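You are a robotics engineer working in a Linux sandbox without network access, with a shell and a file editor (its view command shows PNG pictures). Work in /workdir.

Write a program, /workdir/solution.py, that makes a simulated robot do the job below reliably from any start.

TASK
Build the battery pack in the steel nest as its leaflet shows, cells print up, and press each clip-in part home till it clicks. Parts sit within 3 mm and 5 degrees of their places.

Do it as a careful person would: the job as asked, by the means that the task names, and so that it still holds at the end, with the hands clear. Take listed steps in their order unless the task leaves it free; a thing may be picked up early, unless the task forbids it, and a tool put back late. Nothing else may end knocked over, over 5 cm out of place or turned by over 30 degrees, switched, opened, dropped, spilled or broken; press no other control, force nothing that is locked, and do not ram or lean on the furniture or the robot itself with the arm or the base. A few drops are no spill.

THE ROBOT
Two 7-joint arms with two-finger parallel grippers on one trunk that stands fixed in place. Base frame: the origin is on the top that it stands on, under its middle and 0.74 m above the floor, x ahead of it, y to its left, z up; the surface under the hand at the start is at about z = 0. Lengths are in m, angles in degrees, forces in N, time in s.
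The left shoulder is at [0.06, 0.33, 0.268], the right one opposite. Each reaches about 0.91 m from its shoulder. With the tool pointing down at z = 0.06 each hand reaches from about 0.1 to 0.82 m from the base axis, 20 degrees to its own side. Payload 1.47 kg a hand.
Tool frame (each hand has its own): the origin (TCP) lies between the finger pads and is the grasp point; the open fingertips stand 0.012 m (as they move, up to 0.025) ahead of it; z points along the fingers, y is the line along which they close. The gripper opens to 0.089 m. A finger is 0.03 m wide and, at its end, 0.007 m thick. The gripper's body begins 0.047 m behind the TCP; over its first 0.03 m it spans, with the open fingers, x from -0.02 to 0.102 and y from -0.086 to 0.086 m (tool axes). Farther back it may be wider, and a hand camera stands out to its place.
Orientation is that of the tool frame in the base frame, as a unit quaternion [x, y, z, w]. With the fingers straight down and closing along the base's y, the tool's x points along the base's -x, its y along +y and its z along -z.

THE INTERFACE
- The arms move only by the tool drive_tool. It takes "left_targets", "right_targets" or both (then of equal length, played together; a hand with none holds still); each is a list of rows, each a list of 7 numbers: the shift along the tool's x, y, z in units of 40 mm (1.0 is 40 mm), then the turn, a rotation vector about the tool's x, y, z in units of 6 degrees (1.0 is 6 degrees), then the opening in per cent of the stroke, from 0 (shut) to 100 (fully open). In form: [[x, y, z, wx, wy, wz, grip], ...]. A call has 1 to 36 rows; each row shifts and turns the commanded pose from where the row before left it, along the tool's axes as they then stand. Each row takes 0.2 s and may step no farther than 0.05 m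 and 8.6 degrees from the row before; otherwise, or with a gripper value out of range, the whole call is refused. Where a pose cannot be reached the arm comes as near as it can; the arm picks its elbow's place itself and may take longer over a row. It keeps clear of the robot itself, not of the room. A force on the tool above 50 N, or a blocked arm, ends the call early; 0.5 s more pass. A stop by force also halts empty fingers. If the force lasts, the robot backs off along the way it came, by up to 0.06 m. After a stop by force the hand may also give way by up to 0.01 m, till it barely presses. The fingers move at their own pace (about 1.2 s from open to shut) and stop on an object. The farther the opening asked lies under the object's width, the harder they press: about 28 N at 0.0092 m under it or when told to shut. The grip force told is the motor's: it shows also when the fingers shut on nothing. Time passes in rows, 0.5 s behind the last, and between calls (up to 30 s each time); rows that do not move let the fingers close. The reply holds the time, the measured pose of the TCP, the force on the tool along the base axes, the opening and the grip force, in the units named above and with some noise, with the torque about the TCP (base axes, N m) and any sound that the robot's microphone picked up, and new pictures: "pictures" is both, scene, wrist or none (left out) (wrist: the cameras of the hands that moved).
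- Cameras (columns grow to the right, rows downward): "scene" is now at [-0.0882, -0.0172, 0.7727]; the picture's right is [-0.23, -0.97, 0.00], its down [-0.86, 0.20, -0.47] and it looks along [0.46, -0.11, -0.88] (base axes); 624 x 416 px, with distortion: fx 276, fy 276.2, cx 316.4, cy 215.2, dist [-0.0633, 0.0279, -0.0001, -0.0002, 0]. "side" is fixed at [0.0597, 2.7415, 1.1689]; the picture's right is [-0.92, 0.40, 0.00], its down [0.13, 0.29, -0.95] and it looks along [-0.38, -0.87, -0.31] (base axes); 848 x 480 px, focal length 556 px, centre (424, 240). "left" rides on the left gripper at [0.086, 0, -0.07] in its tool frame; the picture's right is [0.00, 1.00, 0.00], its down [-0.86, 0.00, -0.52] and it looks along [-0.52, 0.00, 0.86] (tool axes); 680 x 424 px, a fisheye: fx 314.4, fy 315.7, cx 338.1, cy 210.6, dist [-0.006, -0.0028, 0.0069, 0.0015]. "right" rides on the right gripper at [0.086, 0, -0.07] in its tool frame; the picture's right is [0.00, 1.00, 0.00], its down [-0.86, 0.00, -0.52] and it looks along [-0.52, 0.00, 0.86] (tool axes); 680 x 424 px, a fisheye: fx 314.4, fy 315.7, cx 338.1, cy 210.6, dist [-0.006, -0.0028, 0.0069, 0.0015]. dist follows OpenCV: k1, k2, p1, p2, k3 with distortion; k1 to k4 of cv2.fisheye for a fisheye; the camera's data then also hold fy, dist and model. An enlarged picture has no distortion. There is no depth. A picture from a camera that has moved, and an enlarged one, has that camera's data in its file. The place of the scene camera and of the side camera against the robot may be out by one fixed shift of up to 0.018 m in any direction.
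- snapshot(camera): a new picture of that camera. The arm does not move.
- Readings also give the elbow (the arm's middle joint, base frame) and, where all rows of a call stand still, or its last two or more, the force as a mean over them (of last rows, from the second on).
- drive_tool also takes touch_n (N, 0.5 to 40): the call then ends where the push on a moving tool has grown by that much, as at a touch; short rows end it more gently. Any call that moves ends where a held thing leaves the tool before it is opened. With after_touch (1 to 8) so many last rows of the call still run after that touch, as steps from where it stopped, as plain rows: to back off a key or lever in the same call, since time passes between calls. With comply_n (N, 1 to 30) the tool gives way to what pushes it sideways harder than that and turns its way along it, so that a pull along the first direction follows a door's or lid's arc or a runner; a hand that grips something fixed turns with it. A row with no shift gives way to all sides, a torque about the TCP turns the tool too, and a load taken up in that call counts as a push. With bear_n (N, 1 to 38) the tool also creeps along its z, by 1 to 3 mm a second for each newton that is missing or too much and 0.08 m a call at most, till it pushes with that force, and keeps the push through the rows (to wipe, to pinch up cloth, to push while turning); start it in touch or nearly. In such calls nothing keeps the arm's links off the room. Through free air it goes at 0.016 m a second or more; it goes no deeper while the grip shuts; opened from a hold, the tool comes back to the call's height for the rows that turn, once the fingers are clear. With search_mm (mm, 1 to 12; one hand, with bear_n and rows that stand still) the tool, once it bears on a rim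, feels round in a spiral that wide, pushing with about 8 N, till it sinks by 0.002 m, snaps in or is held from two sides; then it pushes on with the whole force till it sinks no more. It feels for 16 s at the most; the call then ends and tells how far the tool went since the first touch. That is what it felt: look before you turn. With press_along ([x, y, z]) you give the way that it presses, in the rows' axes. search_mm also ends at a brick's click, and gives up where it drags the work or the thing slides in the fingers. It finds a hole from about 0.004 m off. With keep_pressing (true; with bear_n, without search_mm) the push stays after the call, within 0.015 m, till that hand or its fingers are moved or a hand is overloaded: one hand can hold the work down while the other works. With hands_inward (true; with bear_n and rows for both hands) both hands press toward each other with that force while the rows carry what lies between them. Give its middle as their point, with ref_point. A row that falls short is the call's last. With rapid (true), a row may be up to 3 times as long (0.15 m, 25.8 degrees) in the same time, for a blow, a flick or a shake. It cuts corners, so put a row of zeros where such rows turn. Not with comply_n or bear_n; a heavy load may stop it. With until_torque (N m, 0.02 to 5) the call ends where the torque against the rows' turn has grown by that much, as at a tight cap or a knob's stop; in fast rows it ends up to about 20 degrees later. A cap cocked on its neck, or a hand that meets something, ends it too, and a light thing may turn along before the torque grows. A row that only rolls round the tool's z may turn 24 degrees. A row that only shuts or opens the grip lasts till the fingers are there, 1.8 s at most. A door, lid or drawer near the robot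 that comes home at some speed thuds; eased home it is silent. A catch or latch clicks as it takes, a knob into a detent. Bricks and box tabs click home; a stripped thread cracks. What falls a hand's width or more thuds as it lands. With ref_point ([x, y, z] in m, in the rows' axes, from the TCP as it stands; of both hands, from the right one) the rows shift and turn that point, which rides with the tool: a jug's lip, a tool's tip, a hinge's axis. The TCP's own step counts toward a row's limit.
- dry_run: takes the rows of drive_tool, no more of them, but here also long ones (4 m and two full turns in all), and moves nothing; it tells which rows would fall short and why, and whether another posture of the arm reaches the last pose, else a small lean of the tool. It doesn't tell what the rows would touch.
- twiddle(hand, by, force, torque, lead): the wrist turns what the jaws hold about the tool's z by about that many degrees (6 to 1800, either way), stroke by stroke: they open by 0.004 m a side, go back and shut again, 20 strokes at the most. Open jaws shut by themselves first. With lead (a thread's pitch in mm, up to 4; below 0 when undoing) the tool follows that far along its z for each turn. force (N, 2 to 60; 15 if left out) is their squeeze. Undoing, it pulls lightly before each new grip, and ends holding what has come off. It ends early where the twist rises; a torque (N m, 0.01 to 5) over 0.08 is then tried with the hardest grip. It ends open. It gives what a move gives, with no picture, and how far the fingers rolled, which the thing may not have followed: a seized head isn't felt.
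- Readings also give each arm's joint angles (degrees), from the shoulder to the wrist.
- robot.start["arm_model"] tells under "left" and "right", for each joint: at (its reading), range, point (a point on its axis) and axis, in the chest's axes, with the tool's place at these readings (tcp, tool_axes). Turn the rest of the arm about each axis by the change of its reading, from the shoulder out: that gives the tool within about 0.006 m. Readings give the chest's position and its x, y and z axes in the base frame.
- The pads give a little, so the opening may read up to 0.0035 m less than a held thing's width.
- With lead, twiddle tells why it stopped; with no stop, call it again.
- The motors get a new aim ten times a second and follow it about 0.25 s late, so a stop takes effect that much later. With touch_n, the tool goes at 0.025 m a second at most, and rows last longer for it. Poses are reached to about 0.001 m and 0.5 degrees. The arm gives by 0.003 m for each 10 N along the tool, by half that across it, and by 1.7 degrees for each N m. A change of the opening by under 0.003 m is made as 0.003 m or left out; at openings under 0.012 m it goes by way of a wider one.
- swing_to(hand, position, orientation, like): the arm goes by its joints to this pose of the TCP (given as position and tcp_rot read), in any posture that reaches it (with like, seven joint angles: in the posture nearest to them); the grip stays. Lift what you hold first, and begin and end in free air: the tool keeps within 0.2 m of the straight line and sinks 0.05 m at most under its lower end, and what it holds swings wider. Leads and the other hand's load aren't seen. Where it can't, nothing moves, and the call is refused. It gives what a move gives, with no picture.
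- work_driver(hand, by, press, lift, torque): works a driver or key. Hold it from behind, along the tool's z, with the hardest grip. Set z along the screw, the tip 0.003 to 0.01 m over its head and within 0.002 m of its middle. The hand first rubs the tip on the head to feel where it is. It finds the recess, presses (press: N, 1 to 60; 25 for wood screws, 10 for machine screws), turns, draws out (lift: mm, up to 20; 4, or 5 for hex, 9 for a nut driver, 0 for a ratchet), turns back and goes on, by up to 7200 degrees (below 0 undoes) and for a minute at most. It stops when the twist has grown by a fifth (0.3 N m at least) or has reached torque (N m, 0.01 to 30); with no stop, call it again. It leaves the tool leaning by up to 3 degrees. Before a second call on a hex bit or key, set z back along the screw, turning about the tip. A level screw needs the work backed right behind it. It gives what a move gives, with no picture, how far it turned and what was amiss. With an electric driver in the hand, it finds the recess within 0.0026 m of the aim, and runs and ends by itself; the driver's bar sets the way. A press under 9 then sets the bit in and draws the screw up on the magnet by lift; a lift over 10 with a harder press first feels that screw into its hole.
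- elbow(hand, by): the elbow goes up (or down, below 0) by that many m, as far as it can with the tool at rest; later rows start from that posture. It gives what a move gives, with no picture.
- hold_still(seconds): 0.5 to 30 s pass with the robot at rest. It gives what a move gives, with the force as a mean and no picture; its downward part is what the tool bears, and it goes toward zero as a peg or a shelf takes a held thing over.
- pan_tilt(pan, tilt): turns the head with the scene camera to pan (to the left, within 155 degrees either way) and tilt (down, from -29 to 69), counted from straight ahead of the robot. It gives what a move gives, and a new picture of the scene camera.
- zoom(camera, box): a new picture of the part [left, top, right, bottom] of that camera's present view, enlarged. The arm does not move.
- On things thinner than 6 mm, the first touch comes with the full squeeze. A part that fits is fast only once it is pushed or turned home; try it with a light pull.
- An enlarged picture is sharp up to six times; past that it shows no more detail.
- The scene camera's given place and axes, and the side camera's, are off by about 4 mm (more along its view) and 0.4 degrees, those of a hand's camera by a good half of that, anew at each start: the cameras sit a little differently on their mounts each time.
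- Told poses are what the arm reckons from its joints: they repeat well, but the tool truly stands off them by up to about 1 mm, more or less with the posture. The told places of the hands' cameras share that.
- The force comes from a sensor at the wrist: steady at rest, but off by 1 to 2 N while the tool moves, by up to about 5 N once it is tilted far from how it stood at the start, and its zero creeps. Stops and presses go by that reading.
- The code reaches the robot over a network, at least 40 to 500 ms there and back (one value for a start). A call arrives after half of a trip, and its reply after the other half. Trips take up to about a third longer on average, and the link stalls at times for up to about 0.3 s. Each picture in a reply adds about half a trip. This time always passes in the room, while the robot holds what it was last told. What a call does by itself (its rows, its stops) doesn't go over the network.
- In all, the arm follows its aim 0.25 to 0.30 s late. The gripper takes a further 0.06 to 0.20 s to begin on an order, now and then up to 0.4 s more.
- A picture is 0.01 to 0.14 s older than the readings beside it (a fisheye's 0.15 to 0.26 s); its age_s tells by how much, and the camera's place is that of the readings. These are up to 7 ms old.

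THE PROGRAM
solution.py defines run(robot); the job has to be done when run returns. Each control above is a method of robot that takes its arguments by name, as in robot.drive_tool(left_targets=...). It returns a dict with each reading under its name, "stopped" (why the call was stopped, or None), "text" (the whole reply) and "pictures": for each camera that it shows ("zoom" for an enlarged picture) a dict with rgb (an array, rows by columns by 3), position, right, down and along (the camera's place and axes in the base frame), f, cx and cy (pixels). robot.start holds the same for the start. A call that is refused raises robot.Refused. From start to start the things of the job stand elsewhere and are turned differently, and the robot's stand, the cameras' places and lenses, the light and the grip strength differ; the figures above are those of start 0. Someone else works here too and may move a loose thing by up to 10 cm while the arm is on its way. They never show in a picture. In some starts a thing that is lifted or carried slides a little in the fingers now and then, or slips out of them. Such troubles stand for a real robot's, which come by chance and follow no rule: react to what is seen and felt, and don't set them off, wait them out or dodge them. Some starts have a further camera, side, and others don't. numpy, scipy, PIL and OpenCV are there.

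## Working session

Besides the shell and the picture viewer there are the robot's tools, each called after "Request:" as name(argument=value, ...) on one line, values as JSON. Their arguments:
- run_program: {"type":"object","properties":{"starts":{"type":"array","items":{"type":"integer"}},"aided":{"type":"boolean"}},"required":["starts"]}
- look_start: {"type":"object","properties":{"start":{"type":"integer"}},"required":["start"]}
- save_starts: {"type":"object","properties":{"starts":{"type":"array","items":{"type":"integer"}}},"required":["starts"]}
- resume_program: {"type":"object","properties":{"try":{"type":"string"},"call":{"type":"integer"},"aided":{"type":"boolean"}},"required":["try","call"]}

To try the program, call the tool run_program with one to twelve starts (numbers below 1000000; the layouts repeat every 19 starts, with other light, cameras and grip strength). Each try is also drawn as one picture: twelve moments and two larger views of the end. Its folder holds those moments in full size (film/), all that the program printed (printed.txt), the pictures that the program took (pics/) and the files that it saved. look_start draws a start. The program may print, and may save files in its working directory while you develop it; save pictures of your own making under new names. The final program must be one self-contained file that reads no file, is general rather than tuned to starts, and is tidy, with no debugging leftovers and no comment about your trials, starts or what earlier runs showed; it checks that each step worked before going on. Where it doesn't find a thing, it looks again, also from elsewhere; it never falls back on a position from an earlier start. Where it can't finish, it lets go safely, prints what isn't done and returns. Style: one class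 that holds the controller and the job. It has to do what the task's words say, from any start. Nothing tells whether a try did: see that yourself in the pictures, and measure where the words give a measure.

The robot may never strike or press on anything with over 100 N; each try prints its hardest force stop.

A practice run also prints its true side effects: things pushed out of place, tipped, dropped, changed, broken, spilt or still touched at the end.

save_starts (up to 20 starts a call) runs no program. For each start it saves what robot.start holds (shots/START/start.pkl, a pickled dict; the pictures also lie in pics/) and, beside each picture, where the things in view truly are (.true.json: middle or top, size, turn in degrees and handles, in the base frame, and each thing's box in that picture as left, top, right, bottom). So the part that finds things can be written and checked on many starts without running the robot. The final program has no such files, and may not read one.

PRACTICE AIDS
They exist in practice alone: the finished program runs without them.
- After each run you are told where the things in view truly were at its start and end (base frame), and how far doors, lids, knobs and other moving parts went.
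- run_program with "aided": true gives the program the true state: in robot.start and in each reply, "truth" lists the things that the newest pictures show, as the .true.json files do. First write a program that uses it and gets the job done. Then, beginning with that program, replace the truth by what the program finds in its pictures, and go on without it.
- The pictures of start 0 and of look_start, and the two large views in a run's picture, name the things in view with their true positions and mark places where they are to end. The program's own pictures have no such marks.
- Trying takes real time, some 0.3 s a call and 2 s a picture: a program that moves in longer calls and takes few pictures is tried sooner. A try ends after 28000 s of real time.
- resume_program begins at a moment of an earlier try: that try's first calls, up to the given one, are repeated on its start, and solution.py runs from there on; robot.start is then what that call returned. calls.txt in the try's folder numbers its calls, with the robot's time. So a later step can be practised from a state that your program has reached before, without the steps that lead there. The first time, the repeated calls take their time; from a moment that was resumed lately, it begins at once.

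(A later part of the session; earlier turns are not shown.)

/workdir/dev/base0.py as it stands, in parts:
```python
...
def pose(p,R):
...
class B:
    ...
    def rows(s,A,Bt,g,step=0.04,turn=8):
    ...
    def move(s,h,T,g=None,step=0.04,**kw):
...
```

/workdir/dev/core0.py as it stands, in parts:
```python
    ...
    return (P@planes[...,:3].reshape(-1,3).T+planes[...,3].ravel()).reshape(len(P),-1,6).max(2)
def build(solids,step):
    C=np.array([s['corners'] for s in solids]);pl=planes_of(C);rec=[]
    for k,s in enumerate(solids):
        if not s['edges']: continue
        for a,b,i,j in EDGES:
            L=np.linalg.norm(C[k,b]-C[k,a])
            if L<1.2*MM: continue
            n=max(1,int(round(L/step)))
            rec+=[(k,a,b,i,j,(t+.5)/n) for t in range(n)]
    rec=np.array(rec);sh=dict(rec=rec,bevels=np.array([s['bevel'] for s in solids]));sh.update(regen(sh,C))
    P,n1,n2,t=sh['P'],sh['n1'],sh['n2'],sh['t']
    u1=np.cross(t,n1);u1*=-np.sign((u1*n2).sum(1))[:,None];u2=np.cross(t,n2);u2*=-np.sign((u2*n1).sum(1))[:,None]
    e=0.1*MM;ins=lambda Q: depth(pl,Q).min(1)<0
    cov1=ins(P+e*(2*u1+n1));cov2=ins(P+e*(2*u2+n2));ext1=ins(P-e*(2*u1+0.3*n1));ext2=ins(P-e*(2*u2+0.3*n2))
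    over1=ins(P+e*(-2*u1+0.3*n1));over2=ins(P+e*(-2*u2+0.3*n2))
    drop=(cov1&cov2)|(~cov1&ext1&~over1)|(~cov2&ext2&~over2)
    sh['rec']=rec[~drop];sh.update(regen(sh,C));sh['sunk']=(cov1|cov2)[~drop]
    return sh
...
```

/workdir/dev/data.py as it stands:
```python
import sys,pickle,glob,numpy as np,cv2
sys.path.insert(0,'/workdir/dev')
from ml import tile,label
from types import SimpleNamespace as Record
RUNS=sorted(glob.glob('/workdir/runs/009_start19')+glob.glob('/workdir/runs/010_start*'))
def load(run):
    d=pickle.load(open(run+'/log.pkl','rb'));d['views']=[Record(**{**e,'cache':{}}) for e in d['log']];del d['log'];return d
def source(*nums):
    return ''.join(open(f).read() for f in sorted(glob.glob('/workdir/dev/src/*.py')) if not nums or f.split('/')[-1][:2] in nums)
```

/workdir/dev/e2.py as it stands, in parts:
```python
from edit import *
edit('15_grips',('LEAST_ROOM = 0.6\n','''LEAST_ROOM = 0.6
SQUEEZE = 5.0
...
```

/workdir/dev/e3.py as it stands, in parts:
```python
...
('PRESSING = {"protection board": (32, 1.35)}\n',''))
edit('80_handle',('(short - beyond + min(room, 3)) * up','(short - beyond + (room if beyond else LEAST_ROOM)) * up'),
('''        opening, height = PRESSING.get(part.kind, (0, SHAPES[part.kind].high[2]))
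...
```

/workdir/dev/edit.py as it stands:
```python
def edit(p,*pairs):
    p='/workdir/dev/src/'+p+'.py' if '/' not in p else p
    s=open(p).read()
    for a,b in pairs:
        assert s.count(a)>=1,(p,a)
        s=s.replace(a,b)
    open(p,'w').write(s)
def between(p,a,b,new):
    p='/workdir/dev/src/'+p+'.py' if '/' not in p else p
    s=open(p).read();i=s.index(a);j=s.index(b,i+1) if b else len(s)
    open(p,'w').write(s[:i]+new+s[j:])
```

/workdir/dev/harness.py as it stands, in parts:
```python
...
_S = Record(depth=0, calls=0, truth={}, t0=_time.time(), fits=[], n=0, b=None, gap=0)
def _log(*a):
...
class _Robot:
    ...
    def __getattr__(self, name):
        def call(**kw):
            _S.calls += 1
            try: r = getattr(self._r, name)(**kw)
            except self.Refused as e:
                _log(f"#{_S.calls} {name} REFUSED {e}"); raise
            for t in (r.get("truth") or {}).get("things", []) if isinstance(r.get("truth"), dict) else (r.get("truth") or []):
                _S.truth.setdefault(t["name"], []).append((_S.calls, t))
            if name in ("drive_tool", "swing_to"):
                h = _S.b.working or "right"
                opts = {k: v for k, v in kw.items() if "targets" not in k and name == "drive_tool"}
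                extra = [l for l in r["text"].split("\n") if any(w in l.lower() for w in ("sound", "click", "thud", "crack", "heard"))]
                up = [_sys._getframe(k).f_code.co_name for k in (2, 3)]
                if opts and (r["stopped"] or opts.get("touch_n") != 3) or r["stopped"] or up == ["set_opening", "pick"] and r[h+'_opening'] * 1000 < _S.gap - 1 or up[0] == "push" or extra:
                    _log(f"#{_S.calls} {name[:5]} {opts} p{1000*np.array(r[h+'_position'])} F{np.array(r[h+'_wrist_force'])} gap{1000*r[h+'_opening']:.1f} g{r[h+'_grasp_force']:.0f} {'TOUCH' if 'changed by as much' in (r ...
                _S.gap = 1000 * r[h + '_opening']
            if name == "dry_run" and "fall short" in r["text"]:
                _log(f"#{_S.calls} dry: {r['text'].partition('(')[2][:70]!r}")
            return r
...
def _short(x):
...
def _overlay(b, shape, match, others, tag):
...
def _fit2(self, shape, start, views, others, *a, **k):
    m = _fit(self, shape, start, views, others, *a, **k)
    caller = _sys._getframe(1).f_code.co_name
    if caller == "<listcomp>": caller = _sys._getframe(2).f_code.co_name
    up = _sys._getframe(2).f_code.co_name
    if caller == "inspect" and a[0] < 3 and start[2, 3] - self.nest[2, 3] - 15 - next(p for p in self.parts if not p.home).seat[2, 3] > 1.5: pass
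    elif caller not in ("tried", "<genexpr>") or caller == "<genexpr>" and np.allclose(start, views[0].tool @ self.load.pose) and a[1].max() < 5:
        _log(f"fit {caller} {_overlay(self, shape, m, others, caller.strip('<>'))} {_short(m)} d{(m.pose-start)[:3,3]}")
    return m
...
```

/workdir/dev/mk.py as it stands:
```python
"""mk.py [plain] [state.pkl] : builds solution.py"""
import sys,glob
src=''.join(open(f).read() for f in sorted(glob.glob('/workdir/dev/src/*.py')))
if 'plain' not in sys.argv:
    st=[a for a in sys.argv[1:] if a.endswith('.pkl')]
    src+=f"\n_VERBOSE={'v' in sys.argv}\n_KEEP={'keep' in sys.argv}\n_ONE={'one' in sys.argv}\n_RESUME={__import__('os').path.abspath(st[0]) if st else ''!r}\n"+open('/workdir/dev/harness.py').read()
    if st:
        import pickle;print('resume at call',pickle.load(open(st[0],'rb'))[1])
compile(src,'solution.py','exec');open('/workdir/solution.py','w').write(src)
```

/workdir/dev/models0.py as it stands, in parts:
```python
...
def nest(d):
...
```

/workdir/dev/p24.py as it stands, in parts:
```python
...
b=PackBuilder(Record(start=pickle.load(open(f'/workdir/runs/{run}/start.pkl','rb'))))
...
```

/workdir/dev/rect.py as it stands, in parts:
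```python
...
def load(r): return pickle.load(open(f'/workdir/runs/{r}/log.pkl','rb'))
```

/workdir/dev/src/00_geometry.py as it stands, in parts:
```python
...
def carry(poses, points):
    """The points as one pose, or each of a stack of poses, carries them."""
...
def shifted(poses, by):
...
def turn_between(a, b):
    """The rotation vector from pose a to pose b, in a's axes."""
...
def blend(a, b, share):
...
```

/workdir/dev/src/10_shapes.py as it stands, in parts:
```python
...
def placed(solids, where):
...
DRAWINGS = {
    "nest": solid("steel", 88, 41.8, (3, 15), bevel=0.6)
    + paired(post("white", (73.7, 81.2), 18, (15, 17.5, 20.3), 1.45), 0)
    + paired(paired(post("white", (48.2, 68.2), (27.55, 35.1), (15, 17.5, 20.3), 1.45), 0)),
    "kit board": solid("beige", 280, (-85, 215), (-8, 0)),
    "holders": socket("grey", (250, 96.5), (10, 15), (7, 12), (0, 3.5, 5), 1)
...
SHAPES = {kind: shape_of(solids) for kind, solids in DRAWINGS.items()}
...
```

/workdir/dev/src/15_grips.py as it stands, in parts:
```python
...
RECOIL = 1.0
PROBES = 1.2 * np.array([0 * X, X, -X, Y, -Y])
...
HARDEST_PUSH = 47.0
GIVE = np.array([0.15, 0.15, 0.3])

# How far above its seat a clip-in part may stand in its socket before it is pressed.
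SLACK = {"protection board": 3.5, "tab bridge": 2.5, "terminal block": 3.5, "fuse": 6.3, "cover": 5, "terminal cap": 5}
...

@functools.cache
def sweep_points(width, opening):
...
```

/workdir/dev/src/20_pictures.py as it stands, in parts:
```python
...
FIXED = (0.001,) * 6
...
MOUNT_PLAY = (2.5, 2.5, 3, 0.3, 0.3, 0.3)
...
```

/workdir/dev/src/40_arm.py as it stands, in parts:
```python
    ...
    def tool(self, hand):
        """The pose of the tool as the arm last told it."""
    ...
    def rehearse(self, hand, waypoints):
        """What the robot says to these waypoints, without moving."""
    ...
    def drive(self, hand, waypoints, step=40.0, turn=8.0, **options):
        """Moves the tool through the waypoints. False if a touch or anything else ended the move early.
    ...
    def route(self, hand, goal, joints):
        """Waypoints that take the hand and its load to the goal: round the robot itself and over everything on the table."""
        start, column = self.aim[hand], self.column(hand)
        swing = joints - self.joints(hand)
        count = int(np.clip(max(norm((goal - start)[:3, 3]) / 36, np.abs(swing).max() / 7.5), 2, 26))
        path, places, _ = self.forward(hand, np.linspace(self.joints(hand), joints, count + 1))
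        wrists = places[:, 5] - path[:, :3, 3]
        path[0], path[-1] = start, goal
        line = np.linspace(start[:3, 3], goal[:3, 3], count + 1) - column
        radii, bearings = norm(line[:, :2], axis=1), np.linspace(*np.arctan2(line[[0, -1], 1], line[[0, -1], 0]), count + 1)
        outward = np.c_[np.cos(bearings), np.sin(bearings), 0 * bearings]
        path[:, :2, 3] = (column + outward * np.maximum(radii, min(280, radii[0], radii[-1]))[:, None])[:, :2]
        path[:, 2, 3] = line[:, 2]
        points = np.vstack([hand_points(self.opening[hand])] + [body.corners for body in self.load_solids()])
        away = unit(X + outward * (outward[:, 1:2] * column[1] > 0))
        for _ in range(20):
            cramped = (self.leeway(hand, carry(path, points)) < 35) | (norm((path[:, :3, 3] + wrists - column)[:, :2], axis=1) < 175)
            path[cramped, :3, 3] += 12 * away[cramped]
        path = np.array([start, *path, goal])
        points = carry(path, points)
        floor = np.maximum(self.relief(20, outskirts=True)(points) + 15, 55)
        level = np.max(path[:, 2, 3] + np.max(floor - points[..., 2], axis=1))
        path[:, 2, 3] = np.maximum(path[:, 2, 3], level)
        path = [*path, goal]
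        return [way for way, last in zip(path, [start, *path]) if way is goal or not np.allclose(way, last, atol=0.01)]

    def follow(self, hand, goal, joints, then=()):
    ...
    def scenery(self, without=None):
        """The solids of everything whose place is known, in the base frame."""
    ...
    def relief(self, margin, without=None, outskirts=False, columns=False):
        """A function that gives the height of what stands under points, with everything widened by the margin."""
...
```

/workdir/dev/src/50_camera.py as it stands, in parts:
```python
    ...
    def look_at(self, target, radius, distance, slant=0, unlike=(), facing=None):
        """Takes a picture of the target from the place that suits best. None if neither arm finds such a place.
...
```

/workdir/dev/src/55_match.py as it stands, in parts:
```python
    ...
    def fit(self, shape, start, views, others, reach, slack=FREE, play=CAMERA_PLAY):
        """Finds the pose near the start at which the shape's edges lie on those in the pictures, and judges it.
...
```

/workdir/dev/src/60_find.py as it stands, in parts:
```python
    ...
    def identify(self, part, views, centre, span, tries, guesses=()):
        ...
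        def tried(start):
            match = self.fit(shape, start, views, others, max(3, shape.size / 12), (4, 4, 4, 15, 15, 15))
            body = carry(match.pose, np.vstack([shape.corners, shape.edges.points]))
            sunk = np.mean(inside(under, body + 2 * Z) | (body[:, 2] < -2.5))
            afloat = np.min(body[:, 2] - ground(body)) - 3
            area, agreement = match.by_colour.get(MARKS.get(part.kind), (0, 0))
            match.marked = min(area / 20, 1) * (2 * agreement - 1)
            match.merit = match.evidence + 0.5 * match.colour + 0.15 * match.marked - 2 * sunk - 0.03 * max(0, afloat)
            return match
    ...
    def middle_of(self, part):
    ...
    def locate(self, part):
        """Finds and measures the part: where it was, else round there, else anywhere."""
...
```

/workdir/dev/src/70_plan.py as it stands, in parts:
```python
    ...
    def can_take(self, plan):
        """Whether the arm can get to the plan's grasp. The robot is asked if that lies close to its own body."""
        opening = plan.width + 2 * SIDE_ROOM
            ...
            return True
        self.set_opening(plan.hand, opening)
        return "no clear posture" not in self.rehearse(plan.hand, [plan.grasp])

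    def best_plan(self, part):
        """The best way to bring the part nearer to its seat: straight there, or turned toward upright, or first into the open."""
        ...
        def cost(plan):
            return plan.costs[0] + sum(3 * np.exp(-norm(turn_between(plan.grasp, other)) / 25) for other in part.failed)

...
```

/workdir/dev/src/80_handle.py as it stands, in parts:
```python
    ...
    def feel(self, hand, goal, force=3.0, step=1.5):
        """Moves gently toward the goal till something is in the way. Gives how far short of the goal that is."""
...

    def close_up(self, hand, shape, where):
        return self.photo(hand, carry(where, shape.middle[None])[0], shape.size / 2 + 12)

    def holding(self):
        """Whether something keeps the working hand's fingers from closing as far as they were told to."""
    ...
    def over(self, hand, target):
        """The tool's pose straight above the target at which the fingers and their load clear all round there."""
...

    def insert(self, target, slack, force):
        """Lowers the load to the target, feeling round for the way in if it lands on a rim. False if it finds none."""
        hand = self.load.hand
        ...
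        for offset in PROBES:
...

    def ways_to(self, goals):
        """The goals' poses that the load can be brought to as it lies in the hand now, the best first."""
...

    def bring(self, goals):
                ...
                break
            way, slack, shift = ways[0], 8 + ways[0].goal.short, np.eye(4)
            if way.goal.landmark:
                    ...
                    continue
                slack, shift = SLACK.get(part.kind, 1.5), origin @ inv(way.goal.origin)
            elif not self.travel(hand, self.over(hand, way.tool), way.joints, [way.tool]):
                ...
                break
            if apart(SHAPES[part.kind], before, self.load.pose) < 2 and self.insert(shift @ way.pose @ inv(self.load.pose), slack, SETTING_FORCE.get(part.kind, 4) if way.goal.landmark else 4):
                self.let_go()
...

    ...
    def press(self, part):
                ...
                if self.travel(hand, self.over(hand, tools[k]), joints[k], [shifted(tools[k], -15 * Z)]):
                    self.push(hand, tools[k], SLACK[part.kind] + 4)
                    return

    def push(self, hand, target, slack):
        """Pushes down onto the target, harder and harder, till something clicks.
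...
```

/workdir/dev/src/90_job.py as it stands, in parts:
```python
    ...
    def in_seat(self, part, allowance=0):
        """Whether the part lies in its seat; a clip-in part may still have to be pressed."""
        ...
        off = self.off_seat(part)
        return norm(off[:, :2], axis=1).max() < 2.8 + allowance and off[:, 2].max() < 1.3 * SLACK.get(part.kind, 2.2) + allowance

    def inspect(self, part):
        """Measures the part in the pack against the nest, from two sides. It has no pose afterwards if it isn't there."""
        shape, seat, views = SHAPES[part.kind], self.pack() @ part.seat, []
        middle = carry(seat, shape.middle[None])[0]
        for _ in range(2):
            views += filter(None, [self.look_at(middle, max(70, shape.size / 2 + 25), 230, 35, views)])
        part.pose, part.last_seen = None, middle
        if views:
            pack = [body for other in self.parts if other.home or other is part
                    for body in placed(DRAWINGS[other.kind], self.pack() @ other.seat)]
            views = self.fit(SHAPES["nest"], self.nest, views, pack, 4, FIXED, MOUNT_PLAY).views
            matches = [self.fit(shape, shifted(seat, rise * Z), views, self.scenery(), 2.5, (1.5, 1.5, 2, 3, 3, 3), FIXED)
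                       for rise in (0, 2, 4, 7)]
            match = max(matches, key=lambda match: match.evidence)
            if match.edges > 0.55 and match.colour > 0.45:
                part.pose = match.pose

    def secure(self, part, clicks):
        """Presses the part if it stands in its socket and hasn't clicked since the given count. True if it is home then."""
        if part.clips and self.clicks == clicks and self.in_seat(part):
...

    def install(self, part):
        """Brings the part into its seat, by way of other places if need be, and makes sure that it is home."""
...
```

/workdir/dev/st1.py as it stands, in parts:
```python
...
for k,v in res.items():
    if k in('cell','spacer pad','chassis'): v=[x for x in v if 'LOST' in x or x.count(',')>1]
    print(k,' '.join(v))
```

```bash
cd /workdir/dev; cp -r src src_022; cat > ed1.py <<'E'
from edit import *
between('15_grips','# How far above its seat a clip-in part','@functools.cache','''# How far above its seat a part may stand in its socket before it is pressed.
SLACK = {"chassis": 2.0, "cell": 2.0, "spacer pad": 2.0, "protection board": 2.8, "tab bridge": 2.2,
         "terminal block": 2.4, "fuse": 5.5, "cover": 5.0, "terminal cap": 5.0}

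# The fuse doesn't stand by itself on its socket, so it is pushed in while it is still held.
SETTING_FORCE = {"fuse": 28}


''')
between('80_handle','    def insert(self','    def ways_to','''    def land(self, aimed, slack):
        """Lowers the load onto the aimed pose. Gives how far above that it comes to rest."""
        hand, force = self.load.hand, SETTING_FORCE.get(self.load.part.kind)
        self.drive(hand, [shifted(aimed, (self.aim[hand] - aimed)[2, 3] * Z)])
        height = self.feel(hand, shifted(aimed, -1.5 * Z), 4, 1.2) - 1.5
        if force and 1 < height < slack + 2 and self.holding():
            self.bear_down(hand, aimed, force)
            height = (self.tool(hand) - aimed)[2, 3] - RECOIL
        return height

    def insert(self, target, slack):
        """Lowers the load to the target, feeling round for the way in if it lands high. False if it finds none."""
        hand, clicks, heights = self.load.hand, self.clicks, []
        self.drive(hand, [self.over(hand, target)], 15)
        aims = [shifted(target, self.nest[:3, :3] @ offset) for offset in PROBES]
        for aimed in aims:
            heights.append(self.land(aimed, slack))
            if self.clicks > clicks or not self.holding() or heights[-1] < slack / 2:
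                return self.clicks > clicks or self.holding()
            self.drive(hand, [shifted(aimed, (heights[-1] + 3.5) * Z)])
        if min(heights) < slack and self.land(aims[np.argmin(heights)], slack) < slack and self.holding():
            return True
        self.drive(hand, [self.over(hand, target)], 8)
        return False

''')
edit('80_handle',('way, slack, shift = ways[0], 8 + ways[0].goal.short, np.eye(4)','way, slack, shift = ways[0], 2 * (8 + ways[0].goal.short), np.eye(4)'),
 ('SLACK.get(part.kind, 1.5), origin','SLACK[part.kind], origin'),
 ('slack, SETTING_FORCE.get(part.kind, 4) if way.goal.landmark else 4):','slack):'),
 ('''                    self.push(hand, tools[k], SLACK[part.kind] + 4)
                    return
''','''                    above = self.aim[hand]
                    if self.feel(hand, shifted(tools[k], -2 * Z)) < SLACK[part.kind] + 6:
                        self.bear_down(hand, shifted(self.aim[hand], -15 * Z), HARDEST_PUSH)
                    self.drive(hand, [above], 8)
                    return
'''))
between('80_handle','    def push(self',None,'')
edit('80_handle',('    def close_up(self','''    def bear_down(self, hand, goal, limit):
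        """Pushes down toward the goal, harder and harder up to the limit or till something has clicked, and eases off again.

        The arm gives under the load, sideways too, so it is steered to keep the push straight.
        """
        unloaded, clicks = self.force(hand), self.clicks
        for _ in range(18):
            force, way = self.force(hand) - unloaded, (goal - self.tool(hand))[:3, 3]
            if way[2] > 0 or force[2] > (limit - 1 if self.clicks == clicks else 12):
                break
            step = GIVE * force + (0.35 if self.load else 0.7) * way
            step[2] = -GIVE[2] * min(7, limit - force[2])
            aim = shifted(self.aim[hand], step)
            self.call("drive_tool", **{hand + "_targets": self.rows(hand, [aim] * 3, 1, 8)})
            self.aim[hand] = self.tool(hand) if self.reading["stopped"] else aim
            if self.reading["stopped"]:
                break
        self.drive(hand, [pose(self.tool(hand)[:3, 3], goal[:3, :3])], 4)

    def close_up(self'''))
edit('90_job',('off[:, 2].max() < 1.3 * SLACK.get(part.kind, 2.2) + allowance','off[:, 2].max() < SLACK[part.kind] + 1.2 + allowance'))
edit('/workdir/dev/harness.py',('up[0] == "push"','up[0] == "bear_down"'))
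E
python ed1.py; tail -5 src/80_handle.py; cat > st2.py <<'E'
import glob,re,sys,collections
exec(open('st1.py').read().replace("    if k in('cell','spacer pad','chassis'): v=[x for x in v if 'LOST' in x or x.count(',')>1]\n    print(k,' '.join(v))","    if k in('cell','spacer pad','chassis'): print(k,' '.join(x.split(':')[1][x.split(':')[1].index('['):] for x in v))"))
E
python st2.py 022
```

```text
                    if self.feel(hand, shifted(tools[k], -2 * Z)) < SLACK[part.kind] + 6:
                        self.bear_down(hand, shifted(self.aim[hand], -15 * Z), HARDEST_PUSH)
                    self.drive(hand, [above], 8)
                    return

chassis [-0.8]0.7,0.8 [-0.6]0.3,0.5 [-0.4]0.7,0.8 [-0.3]0.5,0.9 [0.5]0.8,0.9 [-0.1]0.3,0.6 [-0.6]0.7,0.8 [-0.4]0.6,0.8 [-0.1]0.4,0.6 [0.3]0.5,0.5 [0.7]0.6,0.8
cell [0.0]1.3,1.1 [0.1]0.5,1.8 [-0.6]0.8,1.2 [-0.1]0.3,1.5 [-0.1]1.1,1.1 [-0.1]1.2,1.8 [-0.8]0.9,1.1 [-0.4]0.4,0.8 [0.3]0.8,1.7 [-0.6]1.1,1.2 [-0.5]1.7,1.6 [-0.5]0.7,1.1 [-0.3]0.9,1.7 [0.0]0.9,1.1 [-0.3]0.8,1.9 [-0.2]0.3,1.2 [-0.0]1.0,1.6 [-0.4]1.0,1.2 []1.0,3.1 [-0.5]0.3,1.2 [-0.2]1.2,1.5
spacer pad [-0.3]0.8,1.4 []0.2,1.1 [0.3]1.0,1.0 [-0.1]0.9,1.2 []0.8,1.3 [0.7]1.2,1.5 [-0.3]0.9,1.2 [0.7]0.8,1.3 []0.9,1.3 [-0.9]0.7,1.1 [-0.9]0.8,1.3
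```

```bash
cd /workdir/dev; grep -l "off1.0,3.1" ../runs/022*/log.txt; grep -h -B12 -A8 "off1.0,3.1" ../runs/022*/log.txt | sed 's/^ *//; s/  */ /g' | cut -c1-150; cat p24.py
```

```text
../runs/022_start74/log.txt
<measure_load -> True [ 3.2 -0.1 27.7]r[ -0. 179.7 0.1]
bring([.]) @351 t758
fit sight o043 e0.72 c0.93 ev0.74 st1 [ 0.7 0.9 15.8]r[ 0. 0.1 -0. ] d[ 0.9 -0.7 0.8]
fit <genexpr> o044 e0.92 c0.91 ev0.73 st1 [-27.7 0.6 55.5]r[ 0.1 0.1 -0.2] d[0.1 0.5 0.7]
<measure_load -> True [ 3.7 0. 27. ]r[ -0.2 180. 0.2]
#360 drive {'touch_n': 4} p[ 270.9 -156.4 72. ] F[-1.1 0.4 3.1] gap36.0 g17 
inspect(cell) @362 t781
#368 dry: 'row 17: joint 6, 7 at its end (1 is at the shoulder); short by 0.013 m'
#369 dry: 'row 1: joint 6, 7 at its end (1 is at the shoulder); short by 0.009 m '
#372 dry: 'row 16: joint 6, 7 at its end (1 is at the shoulder); short by 0.009 m'
fit inspect o045 e0.82 c0.98 ev0.76 st1 [-0. 0. 0.]r[-0. 0. 0.] d[0. 0. 0.]
fit inspect o046 e0.88 c0.72 ev0.75 st2 [-27.6 0.7 39. ]r[-0.1 1.4 -0. ] d[ 0.7 -0.4 2.2]
<inspect -> None [0.4 0.7 2.2]r[-0.1 1.4 -0. ] off1.0,3.1
locate(cell) @378 t800
identify o047 e0.90 c0.73 ev0.82 st1 [-27.4 1. 38.6]r[-0.3 -0.6 0.4] mk-0.0
identify o048 e0.90 c0.78 ev0.82 st2 [-27.7 1.2 38.7]r[-0.4 -0.4 0.3] mk0.3
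identify o049 e0.88 c0.90 ev0.73 st1 [-27.7 1.1 38.6]r[-0.4 -0.5 0.2] mk1.0
<locate -> True [-27.7 1.1 38.2]r[ 0. -0. 0.2]
<install -> True
install(tab bridge) @394 t828
locate(tab bridge) @394 t828
from p1 import *
run=sys.argv[1];k=int(sys.argv[2])
b=PackBuilder(Record(start=pickle.load(open(f'/workdir/runs/{run}/start.pkl','rb'))))
state,_=pickle.load(open(f'/workdir/runs/{run}/state{k}.pkl','rb'));b.nest=state['nest'];b.parts=state['parts']
if __name__=='__main__':
  for p in b.parts: print(p.kind,p.pose is not None and b.middle_of(p),p.home)
```

```bash
cd /workdir/dev; cat > ed2.py <<'E'
from edit import *
between('40_arm','        path = np.array([start, *path, goal])','        path = [*path, goal]','''        path = np.array([start, *path, goal])
        legs = np.array([[blend(a, b, share) for share in np.linspace(0, 1, 5)] for a, b in zip(path, path[1:])])
        points = carry(legs, points)
        floor = np.maximum(self.relief(20, outskirts=True)(points) + 15, 55)
        needed = np.max(legs[..., 2, 3] + np.max(floor - points[..., 2], axis=-1), axis=1)
        heights = np.max([path[:, 2, 3], np.r_[needed, 0], np.r_[0, needed]], axis=0)
        path[:, 2, 3] = np.minimum(np.maximum.accumulate(heights), np.maximum.accumulate(heights[::-1])[::-1])
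''')
edit('70_plan',('''        return "no clear posture" not in self.rehearse(plan.hand, [plan.grasp])''',
 '''        return all("no clear posture" not in self.rehearse(plan.hand, [shifted(plan.grasp, rise * Z)]) for rise in (0, 60))'''),
 ('sum(3 * np.exp(-norm(turn_between(plan.grasp, other)) / 25) for other in part.failed)',
  'sum(5 * np.exp(-norm(turn_between(plan.grasp, other)) / 25 - norm((plan.grasp - other)[:3, 3]) / 150)\n                                       for other in part.failed)'))
edit('60_find',('0.15 * match.marked','0.25 * match.marked'))
between('90_job','    def inspect(self','    def secure','''    def inspect(self, part):
        """Measures the part in the pack against the nest, from two sides. It has no pose afterwards if it isn't there."""
        shape, seat, views = SHAPES[part.kind], self.pack() @ part.seat, []
        pack = [body for other in self.parts if other.home or other is part
                for body in placed(DRAWINGS[other.kind], self.pack() @ other.seat)]
        part.pose, part.last_seen = None, carry(seat, shape.middle[None])[0]
        for attempt in range(4):
            views += filter(None, [self.look_at(part.last_seen, max(70, shape.size / 2 + 25), 230, 35, views)])
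            if attempt == 0 or not views:
                continue
            aligned = self.fit(SHAPES["nest"], self.nest, views[-2:], pack, 4, FIXED, MOUNT_PLAY).views
            match = max((self.fit(shape, shifted(seat, rise * Z), aligned, self.scenery(), 2.5, (1.5, 1.5, 2, 3, 3, 3), FIXED)
                         for rise in (0, 2, 4, 7)), key=lambda match: match.evidence)
            if match.edges > 0.6 and match.colour > 0.45:
                part.pose = match.pose
            if part.pose is not None or match.edges < 0.35:
                return

''')
between('90_job','    def install(self','    def build','''    def neighbours(self, part):
        """The loose parts that are thought to lie near this one."""
        return [other for other in self.parts if other is not part and not other.home and other.pose is not None
                and norm(self.middle_of(other) - self.middle_of(part)) < 60 + (SHAPES[other.kind].size + SHAPES[part.kind].size) / 2]

    def install(self, part):
        """Brings the part into its seat, by way of other places if need be, and makes sure that it is home."""
        blocked = 0
        for _ in range(16):
            if blocked > 2 or not self.locate(part) or self.secure(part, self.clicks):
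                break
            if part.pose is None:
                continue
            plan, clicks = self.best_plan(part), self.clicks
            if plan is None:
                blocked += 1
                for other in self.neighbours(part):
                    self.locate(other)
                continue
            self.move(part, plan)
            if self.in_seat(part, allowance=2):
                self.inspect(part)
                if self.secure(part, clicks):
                    break
        return part.home

''')
edit('/workdir/dev/harness.py',('''    if caller == "inspect" and a[0] < 3 and start[2, 3] - self.nest[2, 3] - 15 - next(p for p in self.parts if not p.home).seat[2, 3] > 1.5: pass
''','''    if caller == "<genexpr>" and self.load is None:
        _S.fits.append(m)
        if len(_S.fits) == 4:
            best = max(_S.fits, key=lambda m: m.evidence); _S.fits = []
            _log(f"fit inspect {_overlay(self, shape, best, others, 'inspect')} {_short(best)}")
    elif caller == "inspect":
        if m.edges < 0.7: _log(f"fit nest {_overlay(self, shape, m, others, 'nest')} {_short(m)}")
'''))
E
python ed2.py; grep -h "fit inspect" ../runs/022*/log.txt | grep -v "\[ *-\?0\. \+-\?0\. \+-\?0\.\]r" | grep -o " e0\.[0-9]*" | sort | uniq -c | head -30 | tr '\n' ' '; python mk.py keep
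```

```text
      1  e0.16       1  e0.19       1  e0.26       2  e0.47       1  e0.49       1  e0.53       1  e0.54       1  e0.55       1  e0.56       1  e0.61       2  e0.64       1  e0.65       1  e0.66       3  e0.67       1  e0.68       5  e0.69       1  e0.70       4  e0.71       1  e0.72       3  e0.73       4  e0.74       2  e0.75       4  e0.76       6  e0.77       5  e0.78       6  e0.79       8  e0.80       3  e0.81      14  e0.82       2  e0.83 
```

```bash
cd /workdir/dev; cat > p26.py <<'E'
import sys;sys.argv[1:]=['022_start62','4']
from p24 import *
np.set_printoptions(precision=0,suppress=True,linewidth=200)
p=b.parts[4];p.pose=b.nest@pose((150.5,-182.3,-7.5),-81.6*Z)
pl=b.best_plan(p);print(pl.hand,pl.rough,pl.costs[0].round(1),pl.grasp[:3,3])
b.opening[pl.hand]=pl.width+7
import time;t=time.time()
print(np.array(b.route(pl.hand,shifted(pl.grasp,30*Z),pl.joints))[:,:3,3].T,time.time()-t)
E
head -c 600 p1.py; python p26.py
```

```text
from data import *
import time
exec(source())
np.set_printoptions(suppress=True,linewidth=200,precision=2)
START=pickle.load(open('/workdir/shots/0/start.pkl','rb'))
def builder(): return PackBuilder(Record(start=START))
CAL=pickle.load(open('/workdir/dev/cal2.pkl','rb'))
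def setup(run):
    d=load(run);b=builder();V=d['views']
    for v in V: v.camera=v.told@CAL[run]['cal'];v.screens=finger_solids(v.opening)+HAND_BODY[:1];v.distance=norm(v.camera[:3,3]-v.target)
    b.nest=b.fit(SHAPES['nest'],d['nest'],V[9:13],[],5,LEVEL).pose
    b.whites['right']=[pickle.load(open('/workdir/dev/white.pkl',right True 12.0 [ 124. -425.   28.]
[[  87.  103.  116.  126.  133.  137.  139.  138.  135.  140.  155.  124.  124.]
 [-702. -673. -643. -613. -584. -554. -526. -498. -471. -453. -442. -425. -425.]
 [ 331.  304.  276.  249.  222.  194.  167.  140.  112.   85.   83.   82.   58.]] 0.04240012168884277
```

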